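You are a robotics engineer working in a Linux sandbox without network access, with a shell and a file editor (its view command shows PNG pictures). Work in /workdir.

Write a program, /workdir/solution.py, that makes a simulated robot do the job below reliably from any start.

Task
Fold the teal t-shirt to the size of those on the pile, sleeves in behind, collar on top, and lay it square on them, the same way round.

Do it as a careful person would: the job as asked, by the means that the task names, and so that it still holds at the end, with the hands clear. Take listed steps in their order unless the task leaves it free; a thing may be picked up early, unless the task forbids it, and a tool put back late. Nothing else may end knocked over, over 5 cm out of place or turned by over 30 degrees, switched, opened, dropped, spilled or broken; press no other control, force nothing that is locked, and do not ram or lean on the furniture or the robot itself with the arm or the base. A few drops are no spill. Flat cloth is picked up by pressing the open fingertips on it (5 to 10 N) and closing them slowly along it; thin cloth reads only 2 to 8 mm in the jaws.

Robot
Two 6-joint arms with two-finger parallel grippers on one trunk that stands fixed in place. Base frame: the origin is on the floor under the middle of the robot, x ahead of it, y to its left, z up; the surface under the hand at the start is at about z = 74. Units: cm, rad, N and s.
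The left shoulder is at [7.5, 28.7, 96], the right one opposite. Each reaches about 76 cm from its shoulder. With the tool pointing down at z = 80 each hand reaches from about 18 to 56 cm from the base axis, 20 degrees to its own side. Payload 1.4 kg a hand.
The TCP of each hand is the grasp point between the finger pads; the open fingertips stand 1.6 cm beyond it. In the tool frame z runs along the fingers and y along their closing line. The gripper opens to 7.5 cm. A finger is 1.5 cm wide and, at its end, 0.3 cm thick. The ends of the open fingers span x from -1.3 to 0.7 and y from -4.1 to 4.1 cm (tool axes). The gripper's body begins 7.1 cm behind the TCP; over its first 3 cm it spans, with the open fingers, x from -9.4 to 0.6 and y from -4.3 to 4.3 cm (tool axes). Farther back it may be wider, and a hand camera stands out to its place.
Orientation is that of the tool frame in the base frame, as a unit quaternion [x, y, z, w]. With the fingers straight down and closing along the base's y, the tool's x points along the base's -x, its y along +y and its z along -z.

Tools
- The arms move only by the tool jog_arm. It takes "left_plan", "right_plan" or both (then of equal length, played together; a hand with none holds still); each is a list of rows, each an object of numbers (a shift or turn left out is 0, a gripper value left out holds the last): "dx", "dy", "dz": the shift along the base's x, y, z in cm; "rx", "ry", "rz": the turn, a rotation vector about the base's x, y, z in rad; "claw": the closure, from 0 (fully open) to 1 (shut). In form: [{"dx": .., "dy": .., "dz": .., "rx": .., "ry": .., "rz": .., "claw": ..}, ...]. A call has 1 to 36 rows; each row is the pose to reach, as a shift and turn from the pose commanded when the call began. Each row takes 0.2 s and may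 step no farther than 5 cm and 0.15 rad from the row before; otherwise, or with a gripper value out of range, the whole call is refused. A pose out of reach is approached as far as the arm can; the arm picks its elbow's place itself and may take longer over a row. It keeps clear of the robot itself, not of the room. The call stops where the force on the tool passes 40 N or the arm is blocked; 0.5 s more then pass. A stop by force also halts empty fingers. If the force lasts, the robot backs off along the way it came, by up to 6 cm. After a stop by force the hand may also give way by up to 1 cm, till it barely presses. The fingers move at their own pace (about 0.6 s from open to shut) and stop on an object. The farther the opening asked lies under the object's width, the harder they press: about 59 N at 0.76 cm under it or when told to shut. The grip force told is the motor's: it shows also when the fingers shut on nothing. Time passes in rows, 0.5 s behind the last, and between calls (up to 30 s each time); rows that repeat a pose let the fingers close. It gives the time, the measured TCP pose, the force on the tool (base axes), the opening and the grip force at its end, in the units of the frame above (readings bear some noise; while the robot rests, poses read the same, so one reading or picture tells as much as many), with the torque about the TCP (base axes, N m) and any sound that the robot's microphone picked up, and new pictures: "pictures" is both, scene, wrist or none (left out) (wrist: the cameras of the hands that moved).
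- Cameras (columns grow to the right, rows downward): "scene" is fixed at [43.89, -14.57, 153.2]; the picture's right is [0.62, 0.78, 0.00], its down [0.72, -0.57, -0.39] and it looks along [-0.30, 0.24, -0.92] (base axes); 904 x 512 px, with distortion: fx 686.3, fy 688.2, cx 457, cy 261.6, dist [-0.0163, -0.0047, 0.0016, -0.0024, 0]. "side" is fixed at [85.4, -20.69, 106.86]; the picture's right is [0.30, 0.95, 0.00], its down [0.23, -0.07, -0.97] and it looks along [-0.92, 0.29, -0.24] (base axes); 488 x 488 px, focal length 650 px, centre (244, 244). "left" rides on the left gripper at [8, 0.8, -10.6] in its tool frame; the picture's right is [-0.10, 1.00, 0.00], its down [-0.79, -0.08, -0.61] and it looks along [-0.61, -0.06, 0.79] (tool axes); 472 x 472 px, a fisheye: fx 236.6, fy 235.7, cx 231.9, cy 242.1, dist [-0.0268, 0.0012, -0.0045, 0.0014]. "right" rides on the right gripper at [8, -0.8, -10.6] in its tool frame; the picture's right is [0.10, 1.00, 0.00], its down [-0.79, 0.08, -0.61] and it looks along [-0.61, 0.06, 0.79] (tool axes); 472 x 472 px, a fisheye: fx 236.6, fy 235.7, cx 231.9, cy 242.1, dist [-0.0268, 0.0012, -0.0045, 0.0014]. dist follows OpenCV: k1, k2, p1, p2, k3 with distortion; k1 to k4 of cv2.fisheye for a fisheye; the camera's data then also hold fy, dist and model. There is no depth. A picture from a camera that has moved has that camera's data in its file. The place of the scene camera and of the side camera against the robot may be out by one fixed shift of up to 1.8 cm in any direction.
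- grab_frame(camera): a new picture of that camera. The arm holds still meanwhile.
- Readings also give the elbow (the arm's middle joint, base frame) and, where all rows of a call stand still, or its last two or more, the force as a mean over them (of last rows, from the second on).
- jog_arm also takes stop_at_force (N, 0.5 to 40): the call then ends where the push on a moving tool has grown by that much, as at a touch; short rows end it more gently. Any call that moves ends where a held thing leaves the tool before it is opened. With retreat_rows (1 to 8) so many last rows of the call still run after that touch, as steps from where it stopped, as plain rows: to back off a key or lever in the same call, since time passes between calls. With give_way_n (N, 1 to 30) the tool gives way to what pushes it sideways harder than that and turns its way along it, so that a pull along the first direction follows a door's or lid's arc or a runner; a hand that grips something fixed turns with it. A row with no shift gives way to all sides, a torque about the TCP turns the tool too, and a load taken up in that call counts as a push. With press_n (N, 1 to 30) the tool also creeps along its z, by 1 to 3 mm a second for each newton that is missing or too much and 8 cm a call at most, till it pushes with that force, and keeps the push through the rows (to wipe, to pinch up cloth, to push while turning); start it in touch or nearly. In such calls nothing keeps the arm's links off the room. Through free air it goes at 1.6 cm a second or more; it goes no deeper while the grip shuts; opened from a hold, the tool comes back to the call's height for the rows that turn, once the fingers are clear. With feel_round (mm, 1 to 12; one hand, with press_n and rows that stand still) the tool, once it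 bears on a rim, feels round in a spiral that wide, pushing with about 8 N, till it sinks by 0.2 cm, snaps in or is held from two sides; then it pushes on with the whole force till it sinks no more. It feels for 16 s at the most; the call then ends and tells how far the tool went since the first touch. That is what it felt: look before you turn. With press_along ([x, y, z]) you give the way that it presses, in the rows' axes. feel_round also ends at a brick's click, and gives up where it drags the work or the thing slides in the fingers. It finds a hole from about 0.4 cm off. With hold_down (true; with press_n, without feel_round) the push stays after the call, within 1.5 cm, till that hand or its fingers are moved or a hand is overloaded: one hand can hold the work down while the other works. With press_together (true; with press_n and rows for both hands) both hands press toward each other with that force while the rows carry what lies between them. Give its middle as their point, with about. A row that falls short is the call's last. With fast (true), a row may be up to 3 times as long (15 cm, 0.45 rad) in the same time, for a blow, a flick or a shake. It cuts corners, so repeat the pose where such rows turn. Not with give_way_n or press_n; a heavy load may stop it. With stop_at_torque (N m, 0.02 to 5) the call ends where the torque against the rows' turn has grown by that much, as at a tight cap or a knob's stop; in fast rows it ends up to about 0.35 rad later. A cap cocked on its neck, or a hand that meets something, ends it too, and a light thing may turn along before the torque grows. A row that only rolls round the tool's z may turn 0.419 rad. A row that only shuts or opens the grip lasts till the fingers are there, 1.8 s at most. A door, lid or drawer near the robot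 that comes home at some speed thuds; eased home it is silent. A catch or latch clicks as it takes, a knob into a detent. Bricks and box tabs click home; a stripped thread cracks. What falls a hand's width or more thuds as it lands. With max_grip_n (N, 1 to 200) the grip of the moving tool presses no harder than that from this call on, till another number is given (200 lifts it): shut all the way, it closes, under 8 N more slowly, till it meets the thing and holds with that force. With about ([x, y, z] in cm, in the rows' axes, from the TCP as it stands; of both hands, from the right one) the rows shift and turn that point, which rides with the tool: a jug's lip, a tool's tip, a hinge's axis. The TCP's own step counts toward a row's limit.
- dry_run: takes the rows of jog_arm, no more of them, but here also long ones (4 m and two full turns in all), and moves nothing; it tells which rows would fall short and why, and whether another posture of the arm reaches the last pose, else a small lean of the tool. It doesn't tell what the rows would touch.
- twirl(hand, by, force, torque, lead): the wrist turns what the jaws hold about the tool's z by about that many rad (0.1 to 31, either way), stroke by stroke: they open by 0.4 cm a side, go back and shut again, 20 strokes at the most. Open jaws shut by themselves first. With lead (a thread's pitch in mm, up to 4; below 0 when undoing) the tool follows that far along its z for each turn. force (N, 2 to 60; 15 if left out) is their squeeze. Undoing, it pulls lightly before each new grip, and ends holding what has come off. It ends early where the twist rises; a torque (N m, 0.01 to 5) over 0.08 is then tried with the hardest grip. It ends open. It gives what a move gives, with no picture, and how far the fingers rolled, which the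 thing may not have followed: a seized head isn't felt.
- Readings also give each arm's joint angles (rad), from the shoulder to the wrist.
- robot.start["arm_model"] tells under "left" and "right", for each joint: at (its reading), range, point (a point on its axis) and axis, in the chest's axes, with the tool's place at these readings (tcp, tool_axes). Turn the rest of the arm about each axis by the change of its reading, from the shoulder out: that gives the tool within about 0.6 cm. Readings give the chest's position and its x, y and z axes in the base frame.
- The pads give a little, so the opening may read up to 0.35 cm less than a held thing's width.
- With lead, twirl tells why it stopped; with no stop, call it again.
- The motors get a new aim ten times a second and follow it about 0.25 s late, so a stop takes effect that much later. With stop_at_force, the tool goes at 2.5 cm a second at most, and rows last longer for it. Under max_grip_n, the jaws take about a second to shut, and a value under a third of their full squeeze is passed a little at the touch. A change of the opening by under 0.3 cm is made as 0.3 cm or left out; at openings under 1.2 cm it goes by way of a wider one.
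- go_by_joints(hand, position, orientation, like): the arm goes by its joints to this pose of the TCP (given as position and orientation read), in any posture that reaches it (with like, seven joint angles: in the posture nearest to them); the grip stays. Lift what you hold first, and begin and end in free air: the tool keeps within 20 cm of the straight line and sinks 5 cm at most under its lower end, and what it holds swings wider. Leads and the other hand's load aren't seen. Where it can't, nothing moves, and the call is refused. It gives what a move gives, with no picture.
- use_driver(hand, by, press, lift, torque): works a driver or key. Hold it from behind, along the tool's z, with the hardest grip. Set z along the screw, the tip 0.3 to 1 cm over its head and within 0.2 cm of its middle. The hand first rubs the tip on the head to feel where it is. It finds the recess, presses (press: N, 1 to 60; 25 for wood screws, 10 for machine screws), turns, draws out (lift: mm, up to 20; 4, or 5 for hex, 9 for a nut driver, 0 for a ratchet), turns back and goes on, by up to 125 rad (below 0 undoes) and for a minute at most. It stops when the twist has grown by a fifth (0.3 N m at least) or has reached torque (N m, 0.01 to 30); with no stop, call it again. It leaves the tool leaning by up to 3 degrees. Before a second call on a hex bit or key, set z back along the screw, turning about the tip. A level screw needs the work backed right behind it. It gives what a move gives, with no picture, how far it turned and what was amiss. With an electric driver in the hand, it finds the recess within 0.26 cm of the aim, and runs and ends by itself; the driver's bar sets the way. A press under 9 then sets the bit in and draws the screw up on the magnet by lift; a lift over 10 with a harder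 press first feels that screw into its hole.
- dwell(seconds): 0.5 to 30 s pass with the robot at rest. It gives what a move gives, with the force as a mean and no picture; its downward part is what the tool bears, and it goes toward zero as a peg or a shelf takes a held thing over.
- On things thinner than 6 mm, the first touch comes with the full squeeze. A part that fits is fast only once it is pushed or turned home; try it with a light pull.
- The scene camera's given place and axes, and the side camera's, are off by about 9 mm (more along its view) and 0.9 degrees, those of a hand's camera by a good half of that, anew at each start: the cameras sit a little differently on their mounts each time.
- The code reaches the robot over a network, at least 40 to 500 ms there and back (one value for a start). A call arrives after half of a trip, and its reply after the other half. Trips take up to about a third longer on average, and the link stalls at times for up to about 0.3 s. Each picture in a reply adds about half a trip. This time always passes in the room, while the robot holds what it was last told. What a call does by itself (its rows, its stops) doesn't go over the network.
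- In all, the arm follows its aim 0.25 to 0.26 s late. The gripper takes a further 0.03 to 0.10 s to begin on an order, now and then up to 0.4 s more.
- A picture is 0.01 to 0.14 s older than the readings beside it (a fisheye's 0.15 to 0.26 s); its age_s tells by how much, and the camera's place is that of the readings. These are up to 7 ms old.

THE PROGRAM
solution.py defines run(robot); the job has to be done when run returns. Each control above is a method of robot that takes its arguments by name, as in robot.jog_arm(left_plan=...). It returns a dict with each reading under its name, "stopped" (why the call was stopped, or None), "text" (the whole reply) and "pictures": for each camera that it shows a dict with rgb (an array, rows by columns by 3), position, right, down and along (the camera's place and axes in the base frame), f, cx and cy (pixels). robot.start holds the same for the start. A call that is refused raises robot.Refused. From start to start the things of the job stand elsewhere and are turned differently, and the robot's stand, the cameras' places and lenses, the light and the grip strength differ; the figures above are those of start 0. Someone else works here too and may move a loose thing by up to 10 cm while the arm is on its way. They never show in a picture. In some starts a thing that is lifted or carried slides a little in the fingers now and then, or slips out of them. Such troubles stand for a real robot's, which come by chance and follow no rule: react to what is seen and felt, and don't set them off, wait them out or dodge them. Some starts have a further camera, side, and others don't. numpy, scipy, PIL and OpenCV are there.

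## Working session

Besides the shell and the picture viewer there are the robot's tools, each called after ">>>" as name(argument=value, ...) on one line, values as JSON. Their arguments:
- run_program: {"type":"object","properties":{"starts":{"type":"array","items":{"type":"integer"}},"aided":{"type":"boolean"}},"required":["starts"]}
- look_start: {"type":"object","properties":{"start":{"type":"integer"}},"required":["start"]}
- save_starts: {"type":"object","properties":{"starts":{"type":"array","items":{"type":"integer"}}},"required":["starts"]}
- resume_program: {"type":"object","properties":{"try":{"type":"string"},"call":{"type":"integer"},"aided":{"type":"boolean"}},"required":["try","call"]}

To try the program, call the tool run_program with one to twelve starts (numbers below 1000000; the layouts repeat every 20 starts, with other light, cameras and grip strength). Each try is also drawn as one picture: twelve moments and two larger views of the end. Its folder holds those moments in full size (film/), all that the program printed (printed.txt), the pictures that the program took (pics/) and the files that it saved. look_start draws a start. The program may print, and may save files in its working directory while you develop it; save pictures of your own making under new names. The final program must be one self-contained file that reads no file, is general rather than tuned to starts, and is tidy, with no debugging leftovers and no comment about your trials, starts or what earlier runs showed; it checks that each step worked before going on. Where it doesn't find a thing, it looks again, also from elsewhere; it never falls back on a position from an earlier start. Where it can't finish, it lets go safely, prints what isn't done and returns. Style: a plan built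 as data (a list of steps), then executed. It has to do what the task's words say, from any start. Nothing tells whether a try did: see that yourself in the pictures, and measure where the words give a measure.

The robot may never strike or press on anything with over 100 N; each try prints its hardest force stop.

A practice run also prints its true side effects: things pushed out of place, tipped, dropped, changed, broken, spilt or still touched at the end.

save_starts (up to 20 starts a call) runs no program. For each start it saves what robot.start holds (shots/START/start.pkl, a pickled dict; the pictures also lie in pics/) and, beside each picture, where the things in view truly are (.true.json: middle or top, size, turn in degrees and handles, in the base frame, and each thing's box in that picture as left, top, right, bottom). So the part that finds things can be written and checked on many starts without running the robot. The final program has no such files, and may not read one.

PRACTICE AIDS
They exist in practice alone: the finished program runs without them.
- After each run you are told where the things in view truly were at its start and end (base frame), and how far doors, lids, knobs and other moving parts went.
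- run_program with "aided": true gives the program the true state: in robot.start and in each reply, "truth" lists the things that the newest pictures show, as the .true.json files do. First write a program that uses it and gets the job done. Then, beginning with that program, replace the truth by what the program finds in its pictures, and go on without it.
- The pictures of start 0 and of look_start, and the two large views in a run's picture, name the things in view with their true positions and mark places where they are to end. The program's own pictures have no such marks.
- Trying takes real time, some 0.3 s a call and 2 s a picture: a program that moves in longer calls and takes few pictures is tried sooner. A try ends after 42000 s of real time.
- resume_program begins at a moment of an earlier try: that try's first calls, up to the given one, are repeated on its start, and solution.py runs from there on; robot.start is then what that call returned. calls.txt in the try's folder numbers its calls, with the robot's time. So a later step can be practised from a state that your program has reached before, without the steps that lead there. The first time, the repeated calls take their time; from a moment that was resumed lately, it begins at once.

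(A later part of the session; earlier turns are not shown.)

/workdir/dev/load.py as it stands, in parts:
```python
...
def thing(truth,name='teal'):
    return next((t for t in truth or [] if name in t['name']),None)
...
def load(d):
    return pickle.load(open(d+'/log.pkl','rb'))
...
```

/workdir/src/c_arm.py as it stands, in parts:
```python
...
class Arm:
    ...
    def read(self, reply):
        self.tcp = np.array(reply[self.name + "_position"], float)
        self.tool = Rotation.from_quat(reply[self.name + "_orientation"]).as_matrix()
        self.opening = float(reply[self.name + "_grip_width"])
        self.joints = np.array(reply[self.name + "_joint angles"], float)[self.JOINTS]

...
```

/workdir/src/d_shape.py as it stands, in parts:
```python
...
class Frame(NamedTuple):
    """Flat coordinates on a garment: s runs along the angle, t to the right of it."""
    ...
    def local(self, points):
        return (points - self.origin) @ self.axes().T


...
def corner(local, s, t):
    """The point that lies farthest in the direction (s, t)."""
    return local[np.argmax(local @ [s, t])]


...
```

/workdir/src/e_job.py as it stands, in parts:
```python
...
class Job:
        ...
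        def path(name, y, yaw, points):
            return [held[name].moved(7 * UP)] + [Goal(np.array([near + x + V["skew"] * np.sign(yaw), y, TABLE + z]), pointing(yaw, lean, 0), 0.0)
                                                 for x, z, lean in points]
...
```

```bash
cd /workdir; cat > dev/res.py <<'E'
exec(open('dev/load.py').read())
# res.py RUN: per start, the packet against the pile (truth), after each look at the packet
run=sys.argv[1]
for d in sorted(glob.glob(f'runs/{run}_*'),key=lambda d:int(d.split('start')[-1])):
    if not os.path.exists(d+'/log.pkl'): continue
    L=load(d); n=int(d.split('start')[-1])
    W=[e['widths'] for e in L if e.get('tag')=='held' and 'carry' in e['where']]
    I=[i for i,e in enumerate(L) if e['kind']=='view' and 'look_at_packet' in e['where']]
    if not I: print(n,'--'); continue
    for i in ([I[0]] if len(sys.argv)<3 else [I[-1]]):
        trs=[x['reply'].get('truth') for x in L[:i] if 'reply' in x]; t=thing(trs[-1]); y=next(thing(tr,'yellow t') for tr in trs[::-1] if thing(tr,'yellow t'))
        F=Frame(np.array(y['centre'][:2]),y['yaw']+90)
        c=F.local(np.array(t['corners'])[:,:2]); c=np.array([corner(c,a,b) for a,b in((1,-1),(1,1),(-1,1),(-1,-1))])
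        e=c-np.array([(1,-1),(1,1),(-1,1),(-1,-1)])*[11.45,9.45]
        own=F.local(np.array(t['own_corners'])[:,:2])
        print(n,'v%d'%((n//20)%12),'w',[round(x,2) for x in W[-1].values()],'top',t['top_z'],'err FL,FR,NR,NL',' '.join('%4.1f,%4.1f'%tuple(p) for p in e),'| neck %4.1f,%4.1f z%.1f'%(*F.local(np.array(t['neck'][:2])),t['neck'][2]),'| own',' '.join('%4.1f,%4.1f'%tuple(p) for p in own))
E
python dev/res.py 024; grep "# carry\|# slip" runs/024_*/log.txt | grep -A2 "# carry" | cut -c10-260 | grep -v "^--"
```

```text
3364 v0 w [0.7, 0.65] top 82.5 err FL,FR,NR,NL -2.7,-0.3 -1.0, 0.3  0.9, 2.2  0.9, 1.1 | neck 10.1, 0.5 z78.3 | own  5.1,-4.4  4.1, 6.2 -2.0, 0.6 -1.2,-0.2
3389 v1 w [0.68, 0.84] top 82.6 err FL,FR,NR,NL -3.0,-0.5 -1.1,-0.3 -0.4, 1.4  0.0, 0.4 | neck  9.6, 0.6 z78.3 | own  4.4,-4.8  3.1, 4.6 -2.3,-0.9 -0.1, 0.3
3412 v2 w [0.71, 0.86] top 81.9 err FL,FR,NR,NL -1.4, 2.9 -1.8, 3.5  1.2, 2.7  2.0,-0.4 | neck 10.4, 3.5 z78.3 | own  7.4,-8.4  5.6, 8.3  3.6, 0.3 -2.2, 0.0
3435 v3 w [1.2, 0.56] top 82.5 err FL,FR,NR,NL -3.2,-0.4 -2.7, 1.2 -0.5, 1.1  0.5, 0.1 | neck  9.6, 0.9 z78.3 | own  4.1,-5.2  3.9, 3.5  1.9,-2.9 -0.2, 1.2
3442 v4 w [0.95, 0.53] top 82.3 err FL,FR,NR,NL -2.1, 0.4 -3.0, 2.0 -0.4, 0.8  1.5,-0.2 | neck  9.5, 1.2 z78.3 | own  6.1,-4.4  5.5, 6.7  1.1,-1.2  0.4,-1.0
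3476 --
3498 v6 w [0.57, 0.53] top 81.6 err FL,FR,NR,NL -1.8, 1.0 -0.7, 0.7  1.1, 2.6 -0.7, 2.2 | neck 10.7, 1.8 z78.3 | own  4.7,-3.5  5.0, 5.5  2.1,-4.6  0.3, 1.7
3500 v7 w [0.62, 0.47] top 82.4 err FL,FR,NR,NL -3.1,-0.1 -0.8,-2.0 -2.6,-2.3  0.7,-1.5 | neck  9.4,-1.2 z78.3 | own  3.1,-4.4 -11.2,-5.5 -2.1,-2.3 -0.5, 1.8
3533 v8 w [0.77, 0.58] top 83.1 err FL,FR,NR,NL -1.0, 1.4  0.0, 0.0 -0.0,-3.5  0.1, 0.7 | neck 11.7, 2.6 z78.2 | own  5.5,-3.8 -5.8,-7.6  1.6, 4.9  1.1,-0.1
3559 v9 w [0.42, 0.64] top 81.9 err FL,FR,NR,NL -3.3,-0.3 -0.9, 1.0  0.5, 2.7 -0.5, 1.6 | neck 10.1, 0.8 z78.3 | own  5.3,-4.3  4.0, 4.7  0.4,-0.7  0.0,-1.0
3570 v10 w [1.78, 0.73] top 82.8 err FL,FR,NR,NL -3.0,-1.1 -2.5, 0.4 -0.2, 1.5  0.6,-0.8 | neck  8.7, 0.0 z78.3 | own  5.4,-5.7  3.9, 5.9 -1.2, 1.6  0.7,-2.0
3587 v11 w [0.53, 0.88] top 83.1 err FL,FR,NR,NL -4.3, 1.0  0.9,-2.8  2.2, 3.2 -2.8, 4.9 | neck  8.4, 1.8 z80.8 | own -9.6, 8.7  2.6, 1.4 -0.2,10.2  1.1,-4.0
start3364/log.txt:  # carry {'box': [[35.0, 2.71], 89.0], 'length': 22.76, 'width': 21.5, 'spots': {'left': [4.46, -7.5], 'right': [4.46, 8.49]}, 'pile': [[36.28, -24.86], 4.62]}
start3364/log.txt:  # slip {'name': 'left', 'slip': [0.69, -1.03, -0.91], 'doubt': 0.01, 'goal': [27.58, 7.31, 74.6]}
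start3364/log.txt:  # slip {'name': 'right', 'slip': [0.76, -0.07, 0.13], 'doubt': 0.09, 'goal': [43.57, 7.03, 74.6]}

start3389/log.txt:  # carry {'box': [[35.38, 2.62], 90.0], 'length': 22.25, 'width': 21.25, 'spots': {'left': [5.23, -6.82], 'right': [5.23, 7.92]}, 'pile': [[44.11, -26.46], 24.94]}
start3389/log.txt:  # slip {'name': 'left', 'slip': [0.03, -1.47, -0.93], 'doubt': 0.02, 'goal': [28.55, 7.85, 74.6]}
start3389/log.txt:  # slip {'name': 'right', 'slip': [0.28, -0.43, 0.32], 'doubt': 0.03, 'goal': [43.3, 7.85, 74.6]}

start3412/log.txt:  # carry {'box': [[37.52, 1.99], 94.0], 'length': 22.42, 'width': 22.84, 'spots': {'left': [4.98, -8.5], 'right': [4.98, 8.81]}, 'pile': [[39.2, -29.05], 9.8]}
start3412/log.txt:  # slip {'name': 'left', 'slip': [0.2, -1.63, -0.66], 'doubt': 0.03, 'goal': [28.69, 6.36, 74.6]}
start3412/log.txt:  # slip {'name': 'right', 'slip': [0.69, -0.74, 0.01], 'doubt': 0.18, 'goal': [45.96, 7.57, 74.6]}

start3435/log.txt:  # carry {'box': [[36.13, 2.23], 88.0], 'length': 22.43, 'width': 20.46, 'spots': {'left': [4.95, -7.1], 'right': [4.95, 8.03]}, 'pile': [[39.47, -28.69], 12.13]}
start3435/log.txt:  # slip {'name': 'left', 'slip': [0.29, -1.42, -0.78], 'doubt': 0.01, 'goal': [29.2, 7.43, 74.6]}
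start3435/log.txt:  # slip {'name': 'right', 'slip': [-0.05, -0.46, 0.44], 'doubt': 0.0, 'goal': [44.33, 6.9, 74.6]}

start3442/log.txt:  # carry {'box': [[36.8, 1.77], 87.0], 'length': 22.23, 'width': 22.16, 'spots': {'left': [5.26, -7.74], 'right': [5.26, 8.79]}, 'pile': [[39.91, -27.88], 9.54]}
start3442/log.txt:  # slip {'name': 'left', 'slip': [0.63, -1.36, -0.64], 'doubt': 0.01, 'goal': [29.35, 7.43, 74.6]}
start3442/log.txt:  # slip {'name': 'right', 'slip': [-0.1, -0.8, 0.65], 'doubt': 0.05, 'goal': [45.86, 6.56, 74.6]}

start3498/log.txt:  # carry {'box': [[35.63, 2.85], 88.0], 'length': 23.21, 'width': 20.46, 'spots': {'left': [3.79, -7.53], 'right': [3.79, 8.53]}, 'pile': [[40.55, -29.22], 21.38]}
start3498/log.txt:  # slip {'name': 'left', 'slip': [0.33, -0.81, -0.41], 'doubt': 0.05, 'goal': [28.23, 6.9, 74.6]}
start3498/log.txt:  # slip {'name': 'right', 'slip': [0.57, -0.1, 0.17], 'doubt': 0.0, 'goal': [44.28, 6.34, 74.6]}

start3500/log.txt:  # carry {'box': [[35.36, 3.0], 87.0], 'length': 22.86, 'width': 20.28, 'spots': {'left': [4.31, -7.0], 'right': [4.31, 7.53]}, 'pile': [[44.02, -26.4], 25.84]}
start3500/log.txt:  # slip {'name': 'left', 'slip': [0.58, -1.1, -0.44], 'doubt': 0.04, 'goal': [28.6, 7.68, 74.6]}
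start3500/log.txt:  # slip {'name': 'right', 'slip': [0.06, 0.09, 0.62], 'doubt': 0.0, 'goal': [43.1, 6.92, 74.6]}

start3533/log.txt:  # carry {'box': [[34.54, 2.5], 90.0], 'length': 22.5, 'width': 21.09, 'spots': {'left': [4.85, -7.0], 'right': [4.85, 7.75]}, 'pile': [[41.96, -28.42], 21.95]}
start3533/log.txt:  # slip {'name': 'left', 'slip': [-0.08, -1.34, -0.49], 'doubt': 0.07, 'goal': [27.55, 7.35, 74.6]}
start3533/log.txt:  # slip {'name': 'right', 'slip': [0.29, 0.43, 0.08], 'doubt': 0.0, 'goal': [42.3, 7.35, 74.6]}

start3559/log.txt:  # carry {'box': [[34.12, 1.87], 90.0], 'length': 22.75, 'width': 22.25, 'spots': {'left': [5.48, -7.88], 'right': [5.48, 8.62]}, 'pile': [[41.2, -28.05], 20.23]}
start3559/log.txt:  # slip {'name': 'left', 'slip': [0.51, -1.51, -1.19], 'doubt': 0.06, 'goal': [26.25, 7.35, 74.6]}
start3559/log.txt:  # slip {'name': 'right', 'slip': [0.44, -0.5, 0.44], 'doubt': 0.1, 'goal': [42.75, 7.35, 74.6]}

start3570/log.txt:  # carry {'box': [[36.62, 2.37], 90.0], 'length': 22.25, 'width': 22.75, 'spots': {'left': [5.73, -8.43], 'right': [5.73, 9.38]}, 'pile': [[40.51, -29.06], 22.37]}
start3570/log.txt:  # slip {'name': 'left', 'slip': [0.16, -1.29, -0.39], 'doubt': 0.01, 'goal': [28.2, 8.1, 74.6]}
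start3570/log.txt:  # slip {'name': 'right', 'slip': [0.28, -0.45, 0.74], 'doubt': 0.0, 'goal': [46.0, 8.1, 74.6]}

start3587/log.txt:  # carry {'box': [[35.88, 2.12], 90.0], 'length': 21.75, 'width': 20.25, 'spots': {'left': [5.98, -7.08], 'right': [5.98, 6.8]}, 'pile': [[33.53, -21.65], 2.53]}
start3587/log.txt:  # slip {'name': 'left', 'slip': [0.24, -0.05, -0.33], 'doubt': 0.08, 'goal': [28.8, 8.1, 74.6]}
start3587/log.txt:  # slip {'name': 'right', 'slip': [0.73, -0.97, 0.05], 'doubt': 0.02, 'goal': [42.68, 8.1, 74.6]}
```

```bash
cd /workdir; cat dev/maps.py; python dev/maps.py view/m.jpg 024 fold_in_half 4 20,52,-16,18,9,75.5; python dev/maps.py view/m2.jpg 024 fold_far_side 3 20,54,-22,32,7.5,74.8; grep "# collar" runs/024_*/log.txt | cut -c10-
```

```text
exec(open('dev/load.py').read())
# maps.py out run where cols [B,z] : last survey view of that step for each start
out,run,where,cols=sys.argv[1],sys.argv[2],sys.argv[3],int(sys.argv[4]); ims=[]
a=list(map(float,(sys.argv[5] if len(sys.argv)>5 else '20,64,-26,29,7,74.6').split(','))); B=a[:5]
for d in sorted(glob.glob(f'runs/{run}_*'),key=lambda d:int(d.split('start')[-1])):
    if not os.path.exists(d+'/log.pkl'): continue
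    L=load(d); I=[i for i,e in enumerate(L) if e['kind']=='view' and where in e['where'] and 'survey' in e['where'] and 'look_at_pile' not in e['where']]
    if not I: continue
    e=L[I[0]]; im=ortho(mkview(e),a[5],B); t=thing(L[I[0]-1]['reply'].get('truth'))
    if t:
        for p in t['own_corners']+[t['neck']]: dot(im,B,p,r=2)
    cv2.putText(im,d.split('start')[-1],(30,18),0,0.6,(255,0,0),2); ims.append(im)
sheet(ims,cols,out)
start3364/log.txt:  # collar {'length': 22.76, 'chest': 16.09}
start3389/log.txt:  # collar {'length': 22.25, 'chest': 16.25}
start3412/log.txt:  # collar {'length': 22.42, 'chest': 15.86}
start3435/log.txt:  # collar {'length': 22.43, 'chest': 15.94}
start3442/log.txt:  # collar {'length': 22.23, 'chest': 16.1}
start3476/log.txt:  # collar {'length': 23.25, 'chest': 16.5}
start3498/log.txt:  # collar {'length': 23.21, 'chest': 16.18}
start3500/log.txt:  # collar {'length': 22.86, 'chest': 15.92}
start3533/log.txt:  # collar {'length': 22.5, 'chest': 16.0}
start3559/log.txt:  # collar {'length': 22.75, 'chest': 16.0}
start3570/log.txt:  # collar {'length': 22.25, 'chest': 16.25}
start3587/log.txt:  # collar {'length': 21.75, 'chest': 14.5}
```

View /workdir/view/m.jpg

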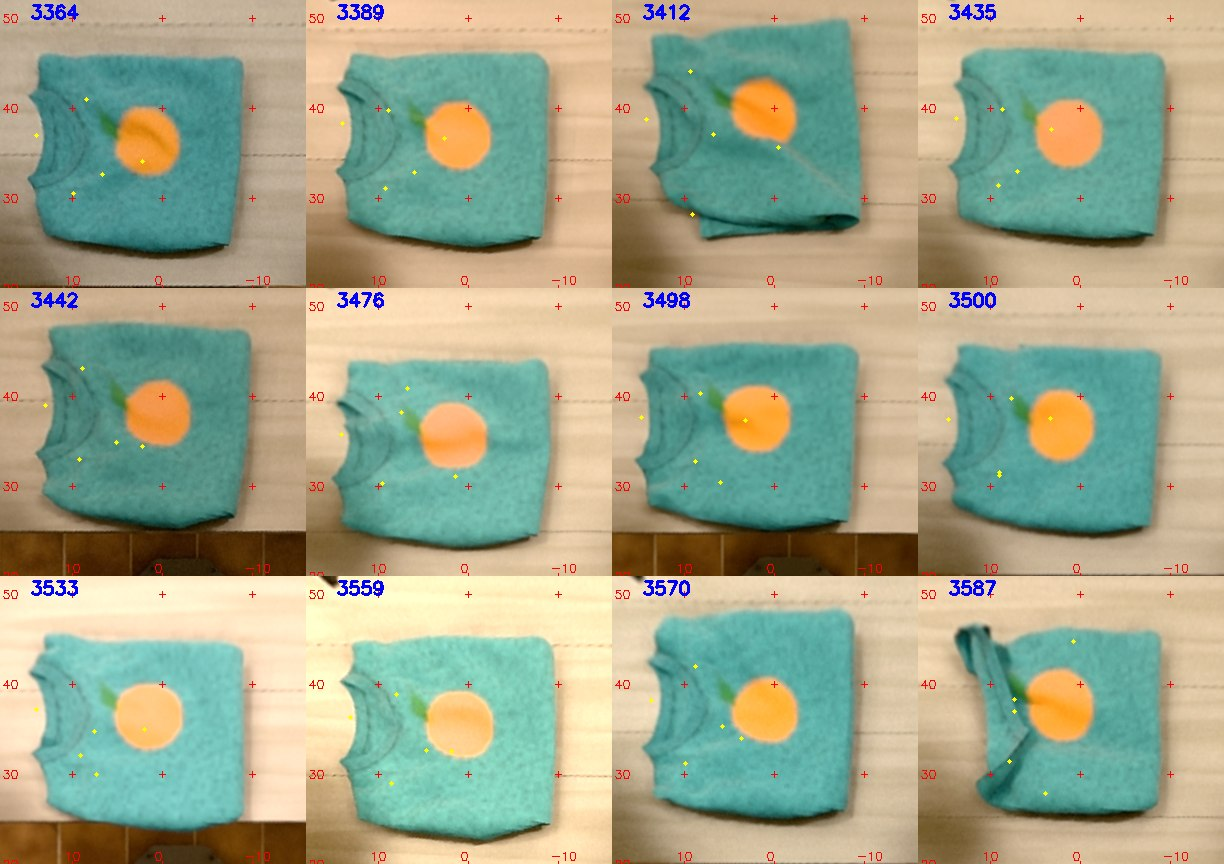

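View /workdir/view/m2.jpg

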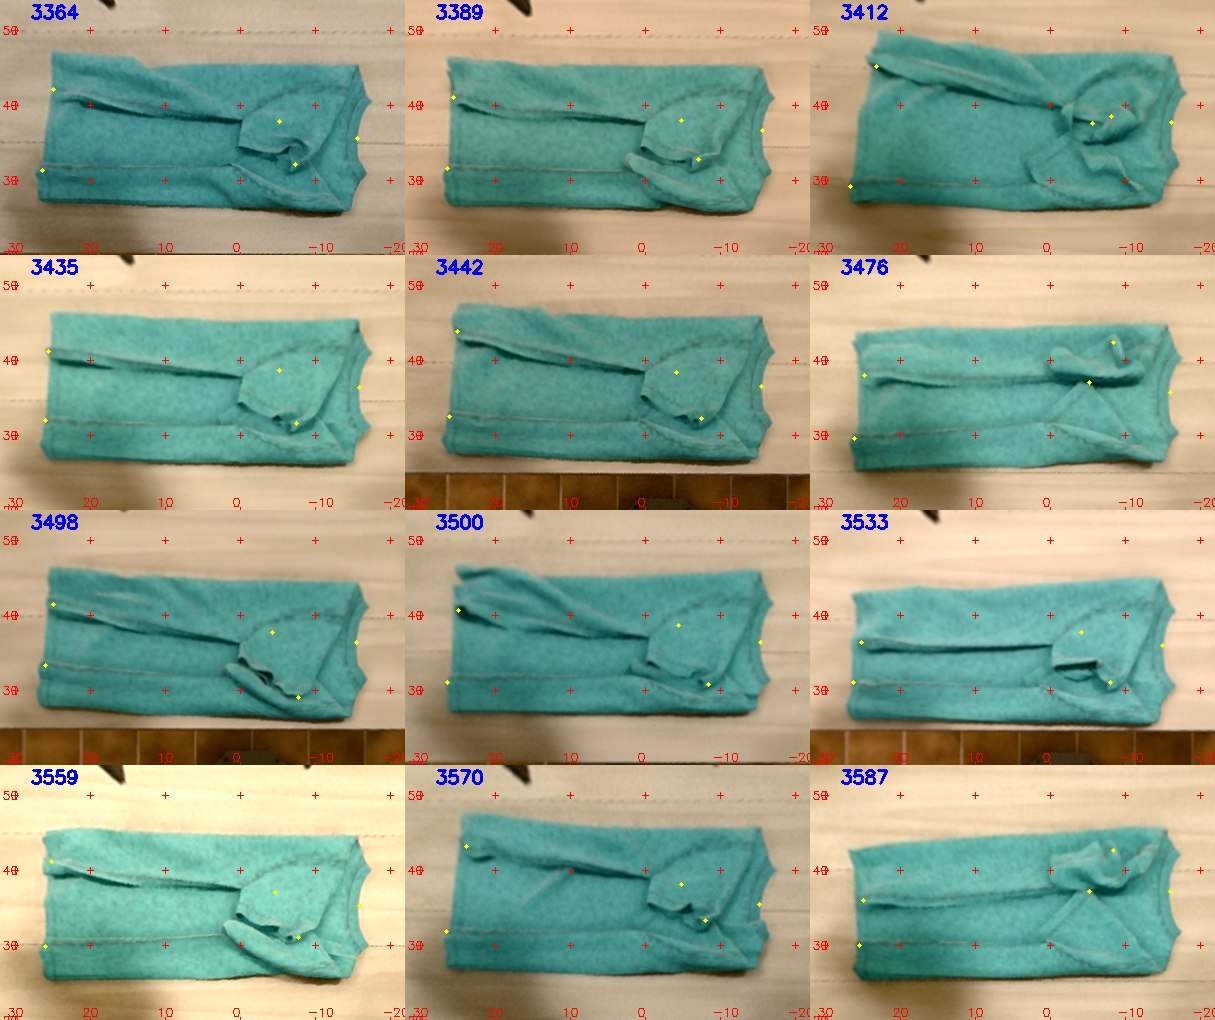

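```bash
cd /workdir; cat > dev/v2.py <<'E'
exec(open('dev/load.py').read())
for d in sorted(glob.glob('runs/0[12]*'))[-100:]:
    if not os.path.exists(d+'/log.pkl'): continue
    try: L=load(d)
    except Exception as e: continue
    last={}; out=[]; touched=False
    for e in L:
        if 'reply' not in e: continue
        r=e['reply']
        if 'lay_out/pinch' in e['where'] and e['kind']=='jog_arm' and min(r['left_position'][2],r['right_position'][2])<78: touched=True
        for t in r.get('truth') or []:
            n=t['name']; c=np.array(t.get('centre',t.get('top',[0,0,0]))[:2])
            if n in last and np.linalg.norm(c-last[n][0])>1.0 and not('teal' in n and touched) and not ('folded' in n and ('pile' in e['where'] or 'carry' in e['where']) and 'find_things' not in e['where']):
                out.append(f"{n} {np.round(c-last[n][0],1)} between {last[n][1]} and {e['where'][:30]}")
            last[n]=(c,e['where'][:30])
    if out: print(d[5:],out[:3])
E
timeout 550 python dev/v2.py 2>&1 | cut -c1-330 | tail -40
```

```text
(no output)
```

```bash
cd /workdir; ls runs | wc -l; ls -d runs/02* | wc -l; du -sh runs; df -h /workdir | tail -1; cat > dev/v3.py <<'E'
exec(open('dev/load.py').read())
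L=load('runs/024_start3364')
for e in L[:14]:
    if 'reply' in e: print(e['kind'],e['where'],[(t['name'],t.get('centre')) for t in e['reply'].get('truth') or []])
E
python dev/v3.py | cut -c1-500; grep -il "moved\|slip\(ped\|s out\)\|left the tool" runs/*/printed.txt | head; grep -h -o "stop=[a-z].\{0,120\}" runs/*/log.txt | sed 's/[0-9]\+/N/g' | cut -c1-110 | sort | uniq -c | sort -rn | head -20
```

```text
190
47
5.4G	runs
/dev/vda        252G  7.1G   75G   9% /
jog_arm find_things/look_at_pile/survey/move/jog [('teal t-shirt', [39.6, -1.8, 75.2]), ('folded yellow t-shirt', [38.6, -40.8, 77.1]), ('folded white t-shirt', [38.5, -39.9, 75.0])]
grab_frame find_things/look_at_pile/survey/view [('teal t-shirt', [39.6, -1.8, 75.2]), ('folded yellow t-shirt', [38.6, -40.8, 77.1]), ('folded white t-shirt', [38.5, -39.9, 75.0])]
jog_arm find_things/look_at_shirt/survey/move/jog [('teal t-shirt', [39.6, -1.8, 75.2])]
grab_frame find_things/look_at_shirt/survey/view [('teal t-shirt', [39.6, -1.8, 75.2])]
grab_frame find_things/view [('teal t-shirt', [39.6, -1.8, 75.2])]
runs/005_start118/printed.txt
runs/011_start855/printed.txt
      6 stop=stopped in row N (right hand): the force on the tool passed its limit at N N (the readings are from after
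      2 stop=stopped in row N (left hand): the force on the tool passed its limit at N N (the readings are from after 
      1 stop=stopped in row N (right hand): the arm was blocked; the commanded pose is now the measured one | r n=N p=
      1 stop=stopped in row N (right hand): the arm was blocked; the commanded pose is now the measured one | l n=N p=
      1 stop=stopped in row N (left hand): the arm was blocked; the commanded pose is now the measured one | l n=N p=[
```

```bash
cd /workdir; grep -i "moved\|slip\|left the tool" runs/005_start118/printed.txt runs/011_start855/printed.txt | cut -c1-260 | head; cat > dev/v4.py <<'E'
exec(open('dev/load.py').read())
# all texts with something unusual
import collections,re
C=collections.Counter()
for d in sorted(glob.glob('runs/02*')):
    if not os.path.exists(d+'/log.pkl'): continue
    L=load(d)
    for e in L:
        if 'reply' in e and e['kind']=='jog_arm':
            for l in e['reply']['text'].splitlines():
                k=re.sub(r'[-\d.]+','N',l)[:90]
                C[k]+=1
            for k in e['reply']: C['key '+k]+=1
for k,v in C.most_common(70): print(v,k)
E
timeout 550 python dev/v4.py | cut -c1-140
```

```text
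runs/005_start118/printed.txt:[lift] t=16.6 real=445 stop=stopped in row 4 (right hand): the held thing left the tool; the commanded pose is now the measured one
runs/011_start855/printed.txt:<run_path>.Moved: the shirt has moved
1279 time_s: N
1279 left_position: [N, N, N]
1279 left_orientation: [N, N, N, N]
1279 left_wrist_force: [N, N, N]
1279 left_ft_torque: [N, N, N]
1279 left_grip_width: N
1279 left_grasp_force: N
1279 left_joint angles: [N, N, N, N, N, N, N]
1279 left_elbow: [N, N, N]
1279 right_position: [N, N, N]
1279 right_orientation: [N, N, N, N]
1279 right_wrist_force: [N, N, N]
1279 right_ft_torque: [N, N, N]
1279 right_grip_width: N
1279 right_grasp_force: N
1279 right_joint angles: [N, N, N, N, N, N, N]
1279 right_elbow: [N, N, N]
1279 right joints allow a turn about the tool's z of: [N, N]
1279 chest position: [N, N, N]
1279 chest axes: [[N, N, N], [N, N, N], [N, N, N]]
1279 key stopped
1279 key text
1279 key time_s
1279 key left_position
1279 key left_orientation
1279 key left_wrist_force
1279 key left_ft_torque
1279 key left_grip_width
1279 key left_grasp_force
1279 key left_joint angles
1279 key left_elbow
1279 key right_position
1279 key right_orientation
1279 key right_wrist_force
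1279 key right_ft_torque
1279 key right_grip_width
1279 key right_grasp_force
1279 key right_joint angles
1279 key right_elbow
1279 key right joints allow a turn about the tool's z of
1279 key chest position
1279 key chest axes
1279 key truth
1279 key pictures
1176 left joints allow a turn about the tool's z of: [N, N]
1176 key left joints allow a turn about the tool's z of
1 right hand out of reach, approached as far as the arm can: row N (row N: the arm would mee
1 key right hand out of reach, approached as far as the arm can
1 stops so far: N, the hardest at N N
1 stopped in row N (right hand): the force on the tool passed its limit at N N (the readings
1 key stops so far
1 key stopped in row 3 (right hand)
```

```bash
cd /workdir; sed -i 's/\[-100:\]//; s/if out: print(d\[5:\],out\[:3\])/print(d[5:],len(last),out[:3],flush=True)/' dev/v2.py; time timeout 500 python dev/v2.py > view/v2.txt 2>&1; wc -l view/v2.txt; grep -v "\[\]$" view/v2.txt | cut -c1-300 | head -20; cat runs/011_start855/log.txt | cut -c1-200 | tail -22 | head -12
```

```text
120 view/v2.txt
011_start877 9 ['bread basket [4.7 0.2] between fold_far_side/pinch/move/jog and fold_far_side/move/jog', 'bread basket [1.7 0.2] between fold_far_side/move/jog and fold_far_side/let_go/move/jog']
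012_start1156 10 ['checked napkin [-23.9  -4.7] between fold_far_side/pinch/move/jog and fold_far_side/move/jog']
013_start1203 9 ['folded white t-shirt [-4.4 12.9] between shove and shove/move/jog', 'folded yellow t-shirt [-5.3 14.1] between shove and shove/move/jog', 'teal t-shirt [  9.2 -12.4] between shove and shove/move/jog']
013_start1239 9 ['folded yellow t-shirt [-2.5 10. ] between shove and shove/move/jog', 'folded white t-shirt [-2.2 10.1] between shove and shove/move/jog', 'folded yellow t-shirt [-0.4 -8.5] between shove and shove/move/jog']
013_start1268 9 ['folded yellow t-shirt [-0.4 13.6] between shove and shove/move/jog', 'folded white t-shirt [-0.1 13.6] between shove and shove/move/jog', 'teal t-shirt [  5.9 -16.2] between shove and shove/move/jog']
013_start1286 9 ['folded yellow t-shirt [-4.9  9.3] between shove and shove/move/jog', 'folded white t-shirt [-4.4  9.2] between shove and shove/move/jog', 'folded yellow t-shirt [ 3.4 -8.7] between shove and shove/move/jog']
013_start1300 9 ['folded yellow t-shirt [-5.1  9.8] between shove and shove/move/jog', 'folded white t-shirt [-4.2 10.4] between shove and shove/move/jog', 'teal t-shirt [ 0.4 -1.4] between shove and shove/move/jog']
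013_start1333 9 ['folded yellow t-shirt [-3.8  7. ] between shove and shove/move/jog', 'folded white t-shirt [-3.2  6.5] between shove and shove/move/jog', 'teal t-shirt [ 1.3 -1.5] between shove and shove/move/jog']
013_start1352 9 ['folded yellow t-shirt [0.  9.6] between shove and shove/move/jog', 'folded white t-shirt [0.3 9.4] between shove and shove/move/jog', 'folded yellow t-shirt [-0.5 -8.7] between shove and shove/move/jog']
013_start1377 9 ['folded yellow t-shirt [-5.9  6. ] between shove and shove/move/jog', 'folded white t-shirt [-6.   5.2] between shove and shove/move/jog']
013_start1381 9 ['folded yellow t-shirt [-4.6  6.4] between shove and shove/move/jog', 'folded white t-shirt [-4.9  5.2] between shove and shove/move/jog']
013_start1402 9 ['folded yellow t-shirt [-2.8  5.6] between shove and shove/move/jog', 'folded white t-shirt [-2.8  4.4] between shove and shove/move/jog', 'folded yellow t-shirt [ 1.8 -5.2] between shove and shove/move/jog']
013_start1430 9 ['folded yellow t-shirt [-2.2  4.7] between shove and shove/move/jog', 'folded white t-shirt [-1.7  3.6] between shove and shove/move/jog', 'folded white t-shirt [ 1.9 -3.1] between shove and shove/move/jog']
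22 jog_arm fold_far_side/let_go/move/jog t=45.6 real=996 stop=None | l n=7 p=[34.03, 17.66, 87.04] F=[-0.2, -0.2, -1.2] w=3.5 g=0.1 | r n=7 p=[29.0, -12.33, 87.13] F=[-0.1, 1.1, -1.5] w=3.5 g=0.0
  # miss {'left': [0.73, -0.7, 0.39], 'right': [0.56, 0.91, 0.47]}
23 jog_arm fold_far_side/look_at_shirt/survey/move/jog t=49.6 real=1006 stop=None | l n=16 p=[32.59, 36.03, 94.55] F=[-2.9, -1.0, -0.9] w=7.5 g=0.1 | r n=16 p=[31.41, -1.11, 100.72] F=[-3.2, -3.6, -2.
  # miss {'left': [-0.33, -0.05, -0.02], 'right': [-0.24, -0.07, 0.16]}
24 grab_frame fold_far_side/look_at_shirt/survey/view t=None real=1008 stop=None
  # strip {'frame': [[33.25, -20.12], 90.94], 'hem': {1: 41.56, -1: 42.1}, 'widths': [[9.85, -8.62], [9.02, -8.01], [8.4, -7.88], [8.49, -7.24], [7.91, -6.37]]}
25 jog_arm fold_in_half/pinch/move/jog t=53.1 real=1017 stop=None | l n=11 p=[38.86, 20.49, 81.92] F=[-2.9, 1.8, 0.3] w=3.5 g=0.1 | r n=11 p=[26.66, 20.05, 81.89] F=[-1.4, -4.5, 0.0] w=3.5 g=0.1
  # miss {'left': [0.33, -0.03, -0.02], 'right': [-0.14, 0.12, 0.17]}
26 grab_frame fold_in_half/pinch/view t=None real=1020 stop=None
  # slip {'name': 'left', 'slip': [0.0, -0.89, 0.1], 'doubt': 0.44, 'goal': [38.5, 20.52, 74.3]}
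Traceback (most recent call last):
  File "solution.py", line 847, in run
real	0m1.875s
user	0m0.916s
sys	0m0.756s
```

```bash
cd /workdir; python dev/maps.py view/m.jpg 024 lay_out 4 20,66,-22,32,5.8,74.6; grep "# flat\|# place" runs/024_*/log.txt | cut -c15-200; cat dev/q9.py; python dev/q9.py 024
```

```text
3364/log.txt:  # place {'near': 28.0, 'right': -14.5, 'room': [19.5, 66.25]}
3364/log.txt:  # flat {'frame': [[35.25, -16.75], 90.0], 'hem': [42.0, 17.0], 'cuff': [9.0, 25.5]}
3389/log.txt:  # place {'near': 28.0, 'right': -14.5, 'room': [19.5, 65.75]}
3389/log.txt:  # flat {'frame': [[35.89, -16.63], 90.36], 'hem': [42.03, 16.37], 'cuff': [9.48, 24.67]}
3412/log.txt:  # place {'near': 26.7, 'right': -14.5, 'room': [16.0, 61.5]}
3412/log.txt:  # flat {'frame': [[36.44, -17.81], 88.69], 'hem': [41.7, 16.36], 'cuff': [10.34, 23.08]}
3435/log.txt:  # place {'near': 28.0, 'right': -14.5, 'room': [19.5, 65.75]}
3435/log.txt:  # flat {'frame': [[35.96, -17.08], 90.43], 'hem': [42.21, 16.36], 'cuff': [9.64, 24.86]}
3442/log.txt:  # place {'near': 28.45, 'right': -14.5, 'room': [24.75, 71.25]}
3442/log.txt:  # flat {'frame': [[36.5, -16.79], 90.0], 'hem': [42.54, 15.75], 'cuff': [9.29, 24.75]}
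3476/log.txt:  # place {'near': 26.7, 'right': -14.5, 'room': [17.0, 56.5]}
3476/log.txt:  # flat {'frame': [[34.82, -16.82], 91.97], 'hem': [41.77, 16.88], 'cuff': [7.96, 25.21]}
3498/log.txt:  # place {'near': 28.2, 'right': -14.5, 'room': [24.5, 71.5]}
3498/log.txt:  # flat {'frame': [[36.5, -17.07], 90.0], 'hem': [42.82, 16.0], 'cuff': [10.07, 25.0]}
3500/log.txt:  # place {'near': 28.0, 'right': -14.5, 'room': [19.75, 66.5]}
3500/log.txt:  # flat {'frame': [[36.04, -16.57], 91.48], 'hem': [41.88, 17.55], 'cuff': [8.66, 25.69]}
3533/log.txt:  # place {'near': 28.2, 'right': -14.5, 'room': [24.5, 71.25]}
3533/log.txt:  # flat {'frame': [[35.53, -16.33], 93.04], 'hem': [41.46, 17.45], 'cuff': [8.49, 25.46]}
3559/log.txt:  # place {'near': 26.7, 'right': -14.5, 'room': [16.25, 61.25]}
3559/log.txt:  # flat {'frame': [[34.71, -17.01], 90.42], 'hem': [42.39, 16.35], 'cuff': [9.57, 25.36]}
3570/log.txt:  # place {'near': 28.0, 'right': -14.5, 'room': [19.5, 66.0]}
3570/log.txt:  # flat {'frame': [[36.25, -16.82], 90.0], 'hem': [41.32, 16.0], 'cuff': [8.82, 24.0]}
3587/log.txt:  # place {'near': 26.7, 'right': -14.5, 'room': [15.75, 56.75]}
3587/log.txt:  # flat {'frame': [[35.37, -16.76], 93.78], 'hem': [41.92, 17.93], 'cuff': [8.12, 25.22]}
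exec(open('dev/load.py').read())
# strip widths from the truth corners after the far fold
for run in sys.argv[1:]:
  for d in sorted(glob.glob(f'runs/{run}_*'),key=lambda d:int(d.split('start')[-1])):
    L=load(d); I=[i for i,e in enumerate(L) if e['kind']=='view' and 'fold_far_side' in e['where'] and 'survey' in e['where']]
    if not I: continue
    v=mkview(L[I[0]]); o=find_shirt(*v.from_above(74.6),99); j=Job.__new__(Job); j.shirt=o; F,loc=j.strip_frame()
    ed=[(np.median(loc[(abs(loc[:,0]-s)<1.5)&(loc[:,1]<-3),1]),np.median(loc[(abs(loc[:,0]-s)<1.5)&(loc[:,1]>3),1])) for s in (7,15,23,31,39)]
    t=thing(L[I[0]-1]['reply']['truth']); h=F.local(np.array(t['own_corners'])[:2,:2]); V=L[0]
    print(d[-4:],V['hem'],V['edges'],'ang %.0f'%F.angle,'near',np.array(ed)[:,0],'far',np.array(ed)[:,1],'corners t',h[:,1],'z',[c[2] for c in t['own_corners'][:2]],'top',t['top_z'])
3364 [-2.4, 5.4, 2.9] [10.2, 9.7] ang 89 near [-9.8 -9.5 -9.7 -9.5 -9.4] far [ 9.7  9.5  9.3  9.6 10.4] corners t [-5.3  5.5] z [75.5, 75.1] top 77.0
3389 [-2.4, 5.4, 2.9] [10.2, 9.7] ang 89 near [-10.3  -9.9 -10.   -9.8  -9.9] far [9.  8.9 8.8 8.7 9.1] corners t [-5.2  4.3] z [75.4, 75.8] top 77.8
3412 [-2.4, 5.4, 2.9] [10.2, 9.7] ang 87 near [-10.9 -11.3 -11.9 -11.8 -11.7] far [ 9.7  9.2  8.8  9.7 10.8] corners t [-10.    6.1] z [75.2, 75.6] top 77.5
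3435 [-2.4, 5.4, 2.9] [10.2, 9.7] ang 89 near [-10.2 -10.1 -10.3 -10.3 -10.2] far [8.8 8.6 8.7 8.9 9. ] corners t [-5.3  3.8] z [75.2, 76.0] top 76.8
3442 [-2.4, 5.4, 2.9] [10.2, 9.7] ang 88 near [ -9.9  -9.9 -10.2 -10.2 -10.1] far [9.1 8.8 8.8 9.4 9.8] corners t [-5.3  6. ] z [75.6, 76.3] top 77.0
3476 [-2.4, 5.4, 2.9] [10.2, 9.7] ang 92 near [-9.  -9.2 -9.5 -9.4 -9.5] far [8.8 8.8 8.8 9.  9. ] corners t [-5.4  3.1] z [75.6, 75.9] top 77.8
3498 [-2.4, 5.4, 2.9] [10.2, 9.7] ang 88 near [-10.4 -10.2 -10.5 -10.4 -10.1] far [7.8 7.8 7.6 7.7 8.4] corners t [-4.8  3.5] z [75.7, 76.0] top 77.5
3500 [-2.4, 5.4, 2.9] [10.2, 9.7] ang 90 near [-9.4 -9.4 -9.3 -9.3 -9. ] far [ 9.3  9.1  8.9  9.  10.3] corners t [-5.2  4.4] z [75.3, 76.7] top 77.2
3533 [-2.4, 5.4, 2.9] [10.2, 9.7] ang 91 near [-9.9 -9.6 -9.7 -9.  -8.9] far [9.1 8.7 8.1 8.2 8.1] corners t [-4.1  1.3] z [75.2, 76.4] top 77.9
3559 [-2.4, 5.4, 2.9] [10.2, 9.7] ang 90 near [-9.3 -8.8 -9.4 -9.6 -9.6] far [ 9.4  9.7  9.6 10.1 10.4] corners t [-5.3  6. ] z [75.1, 76.0] top 77.8
3570 [-2.4, 5.4, 2.9] [10.2, 9.7] ang 89 near [ -9.2  -9.7 -10.1 -10.1 -10. ] far [ 9.8  9.6  9.4 10.  11. ] corners t [-5.   6.3] z [75.2, 76.1] top 77.3
3587 [-2.4, 5.4, 2.9] [10.2, 9.7] ang 92 near [-10.5 -10.1 -10.3  -9.9  -9.8] far [9.  8.7 8.7 8.4 8.1] corners t [-5.3  0.7] z [75.4, 75.8] top 78.4
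```

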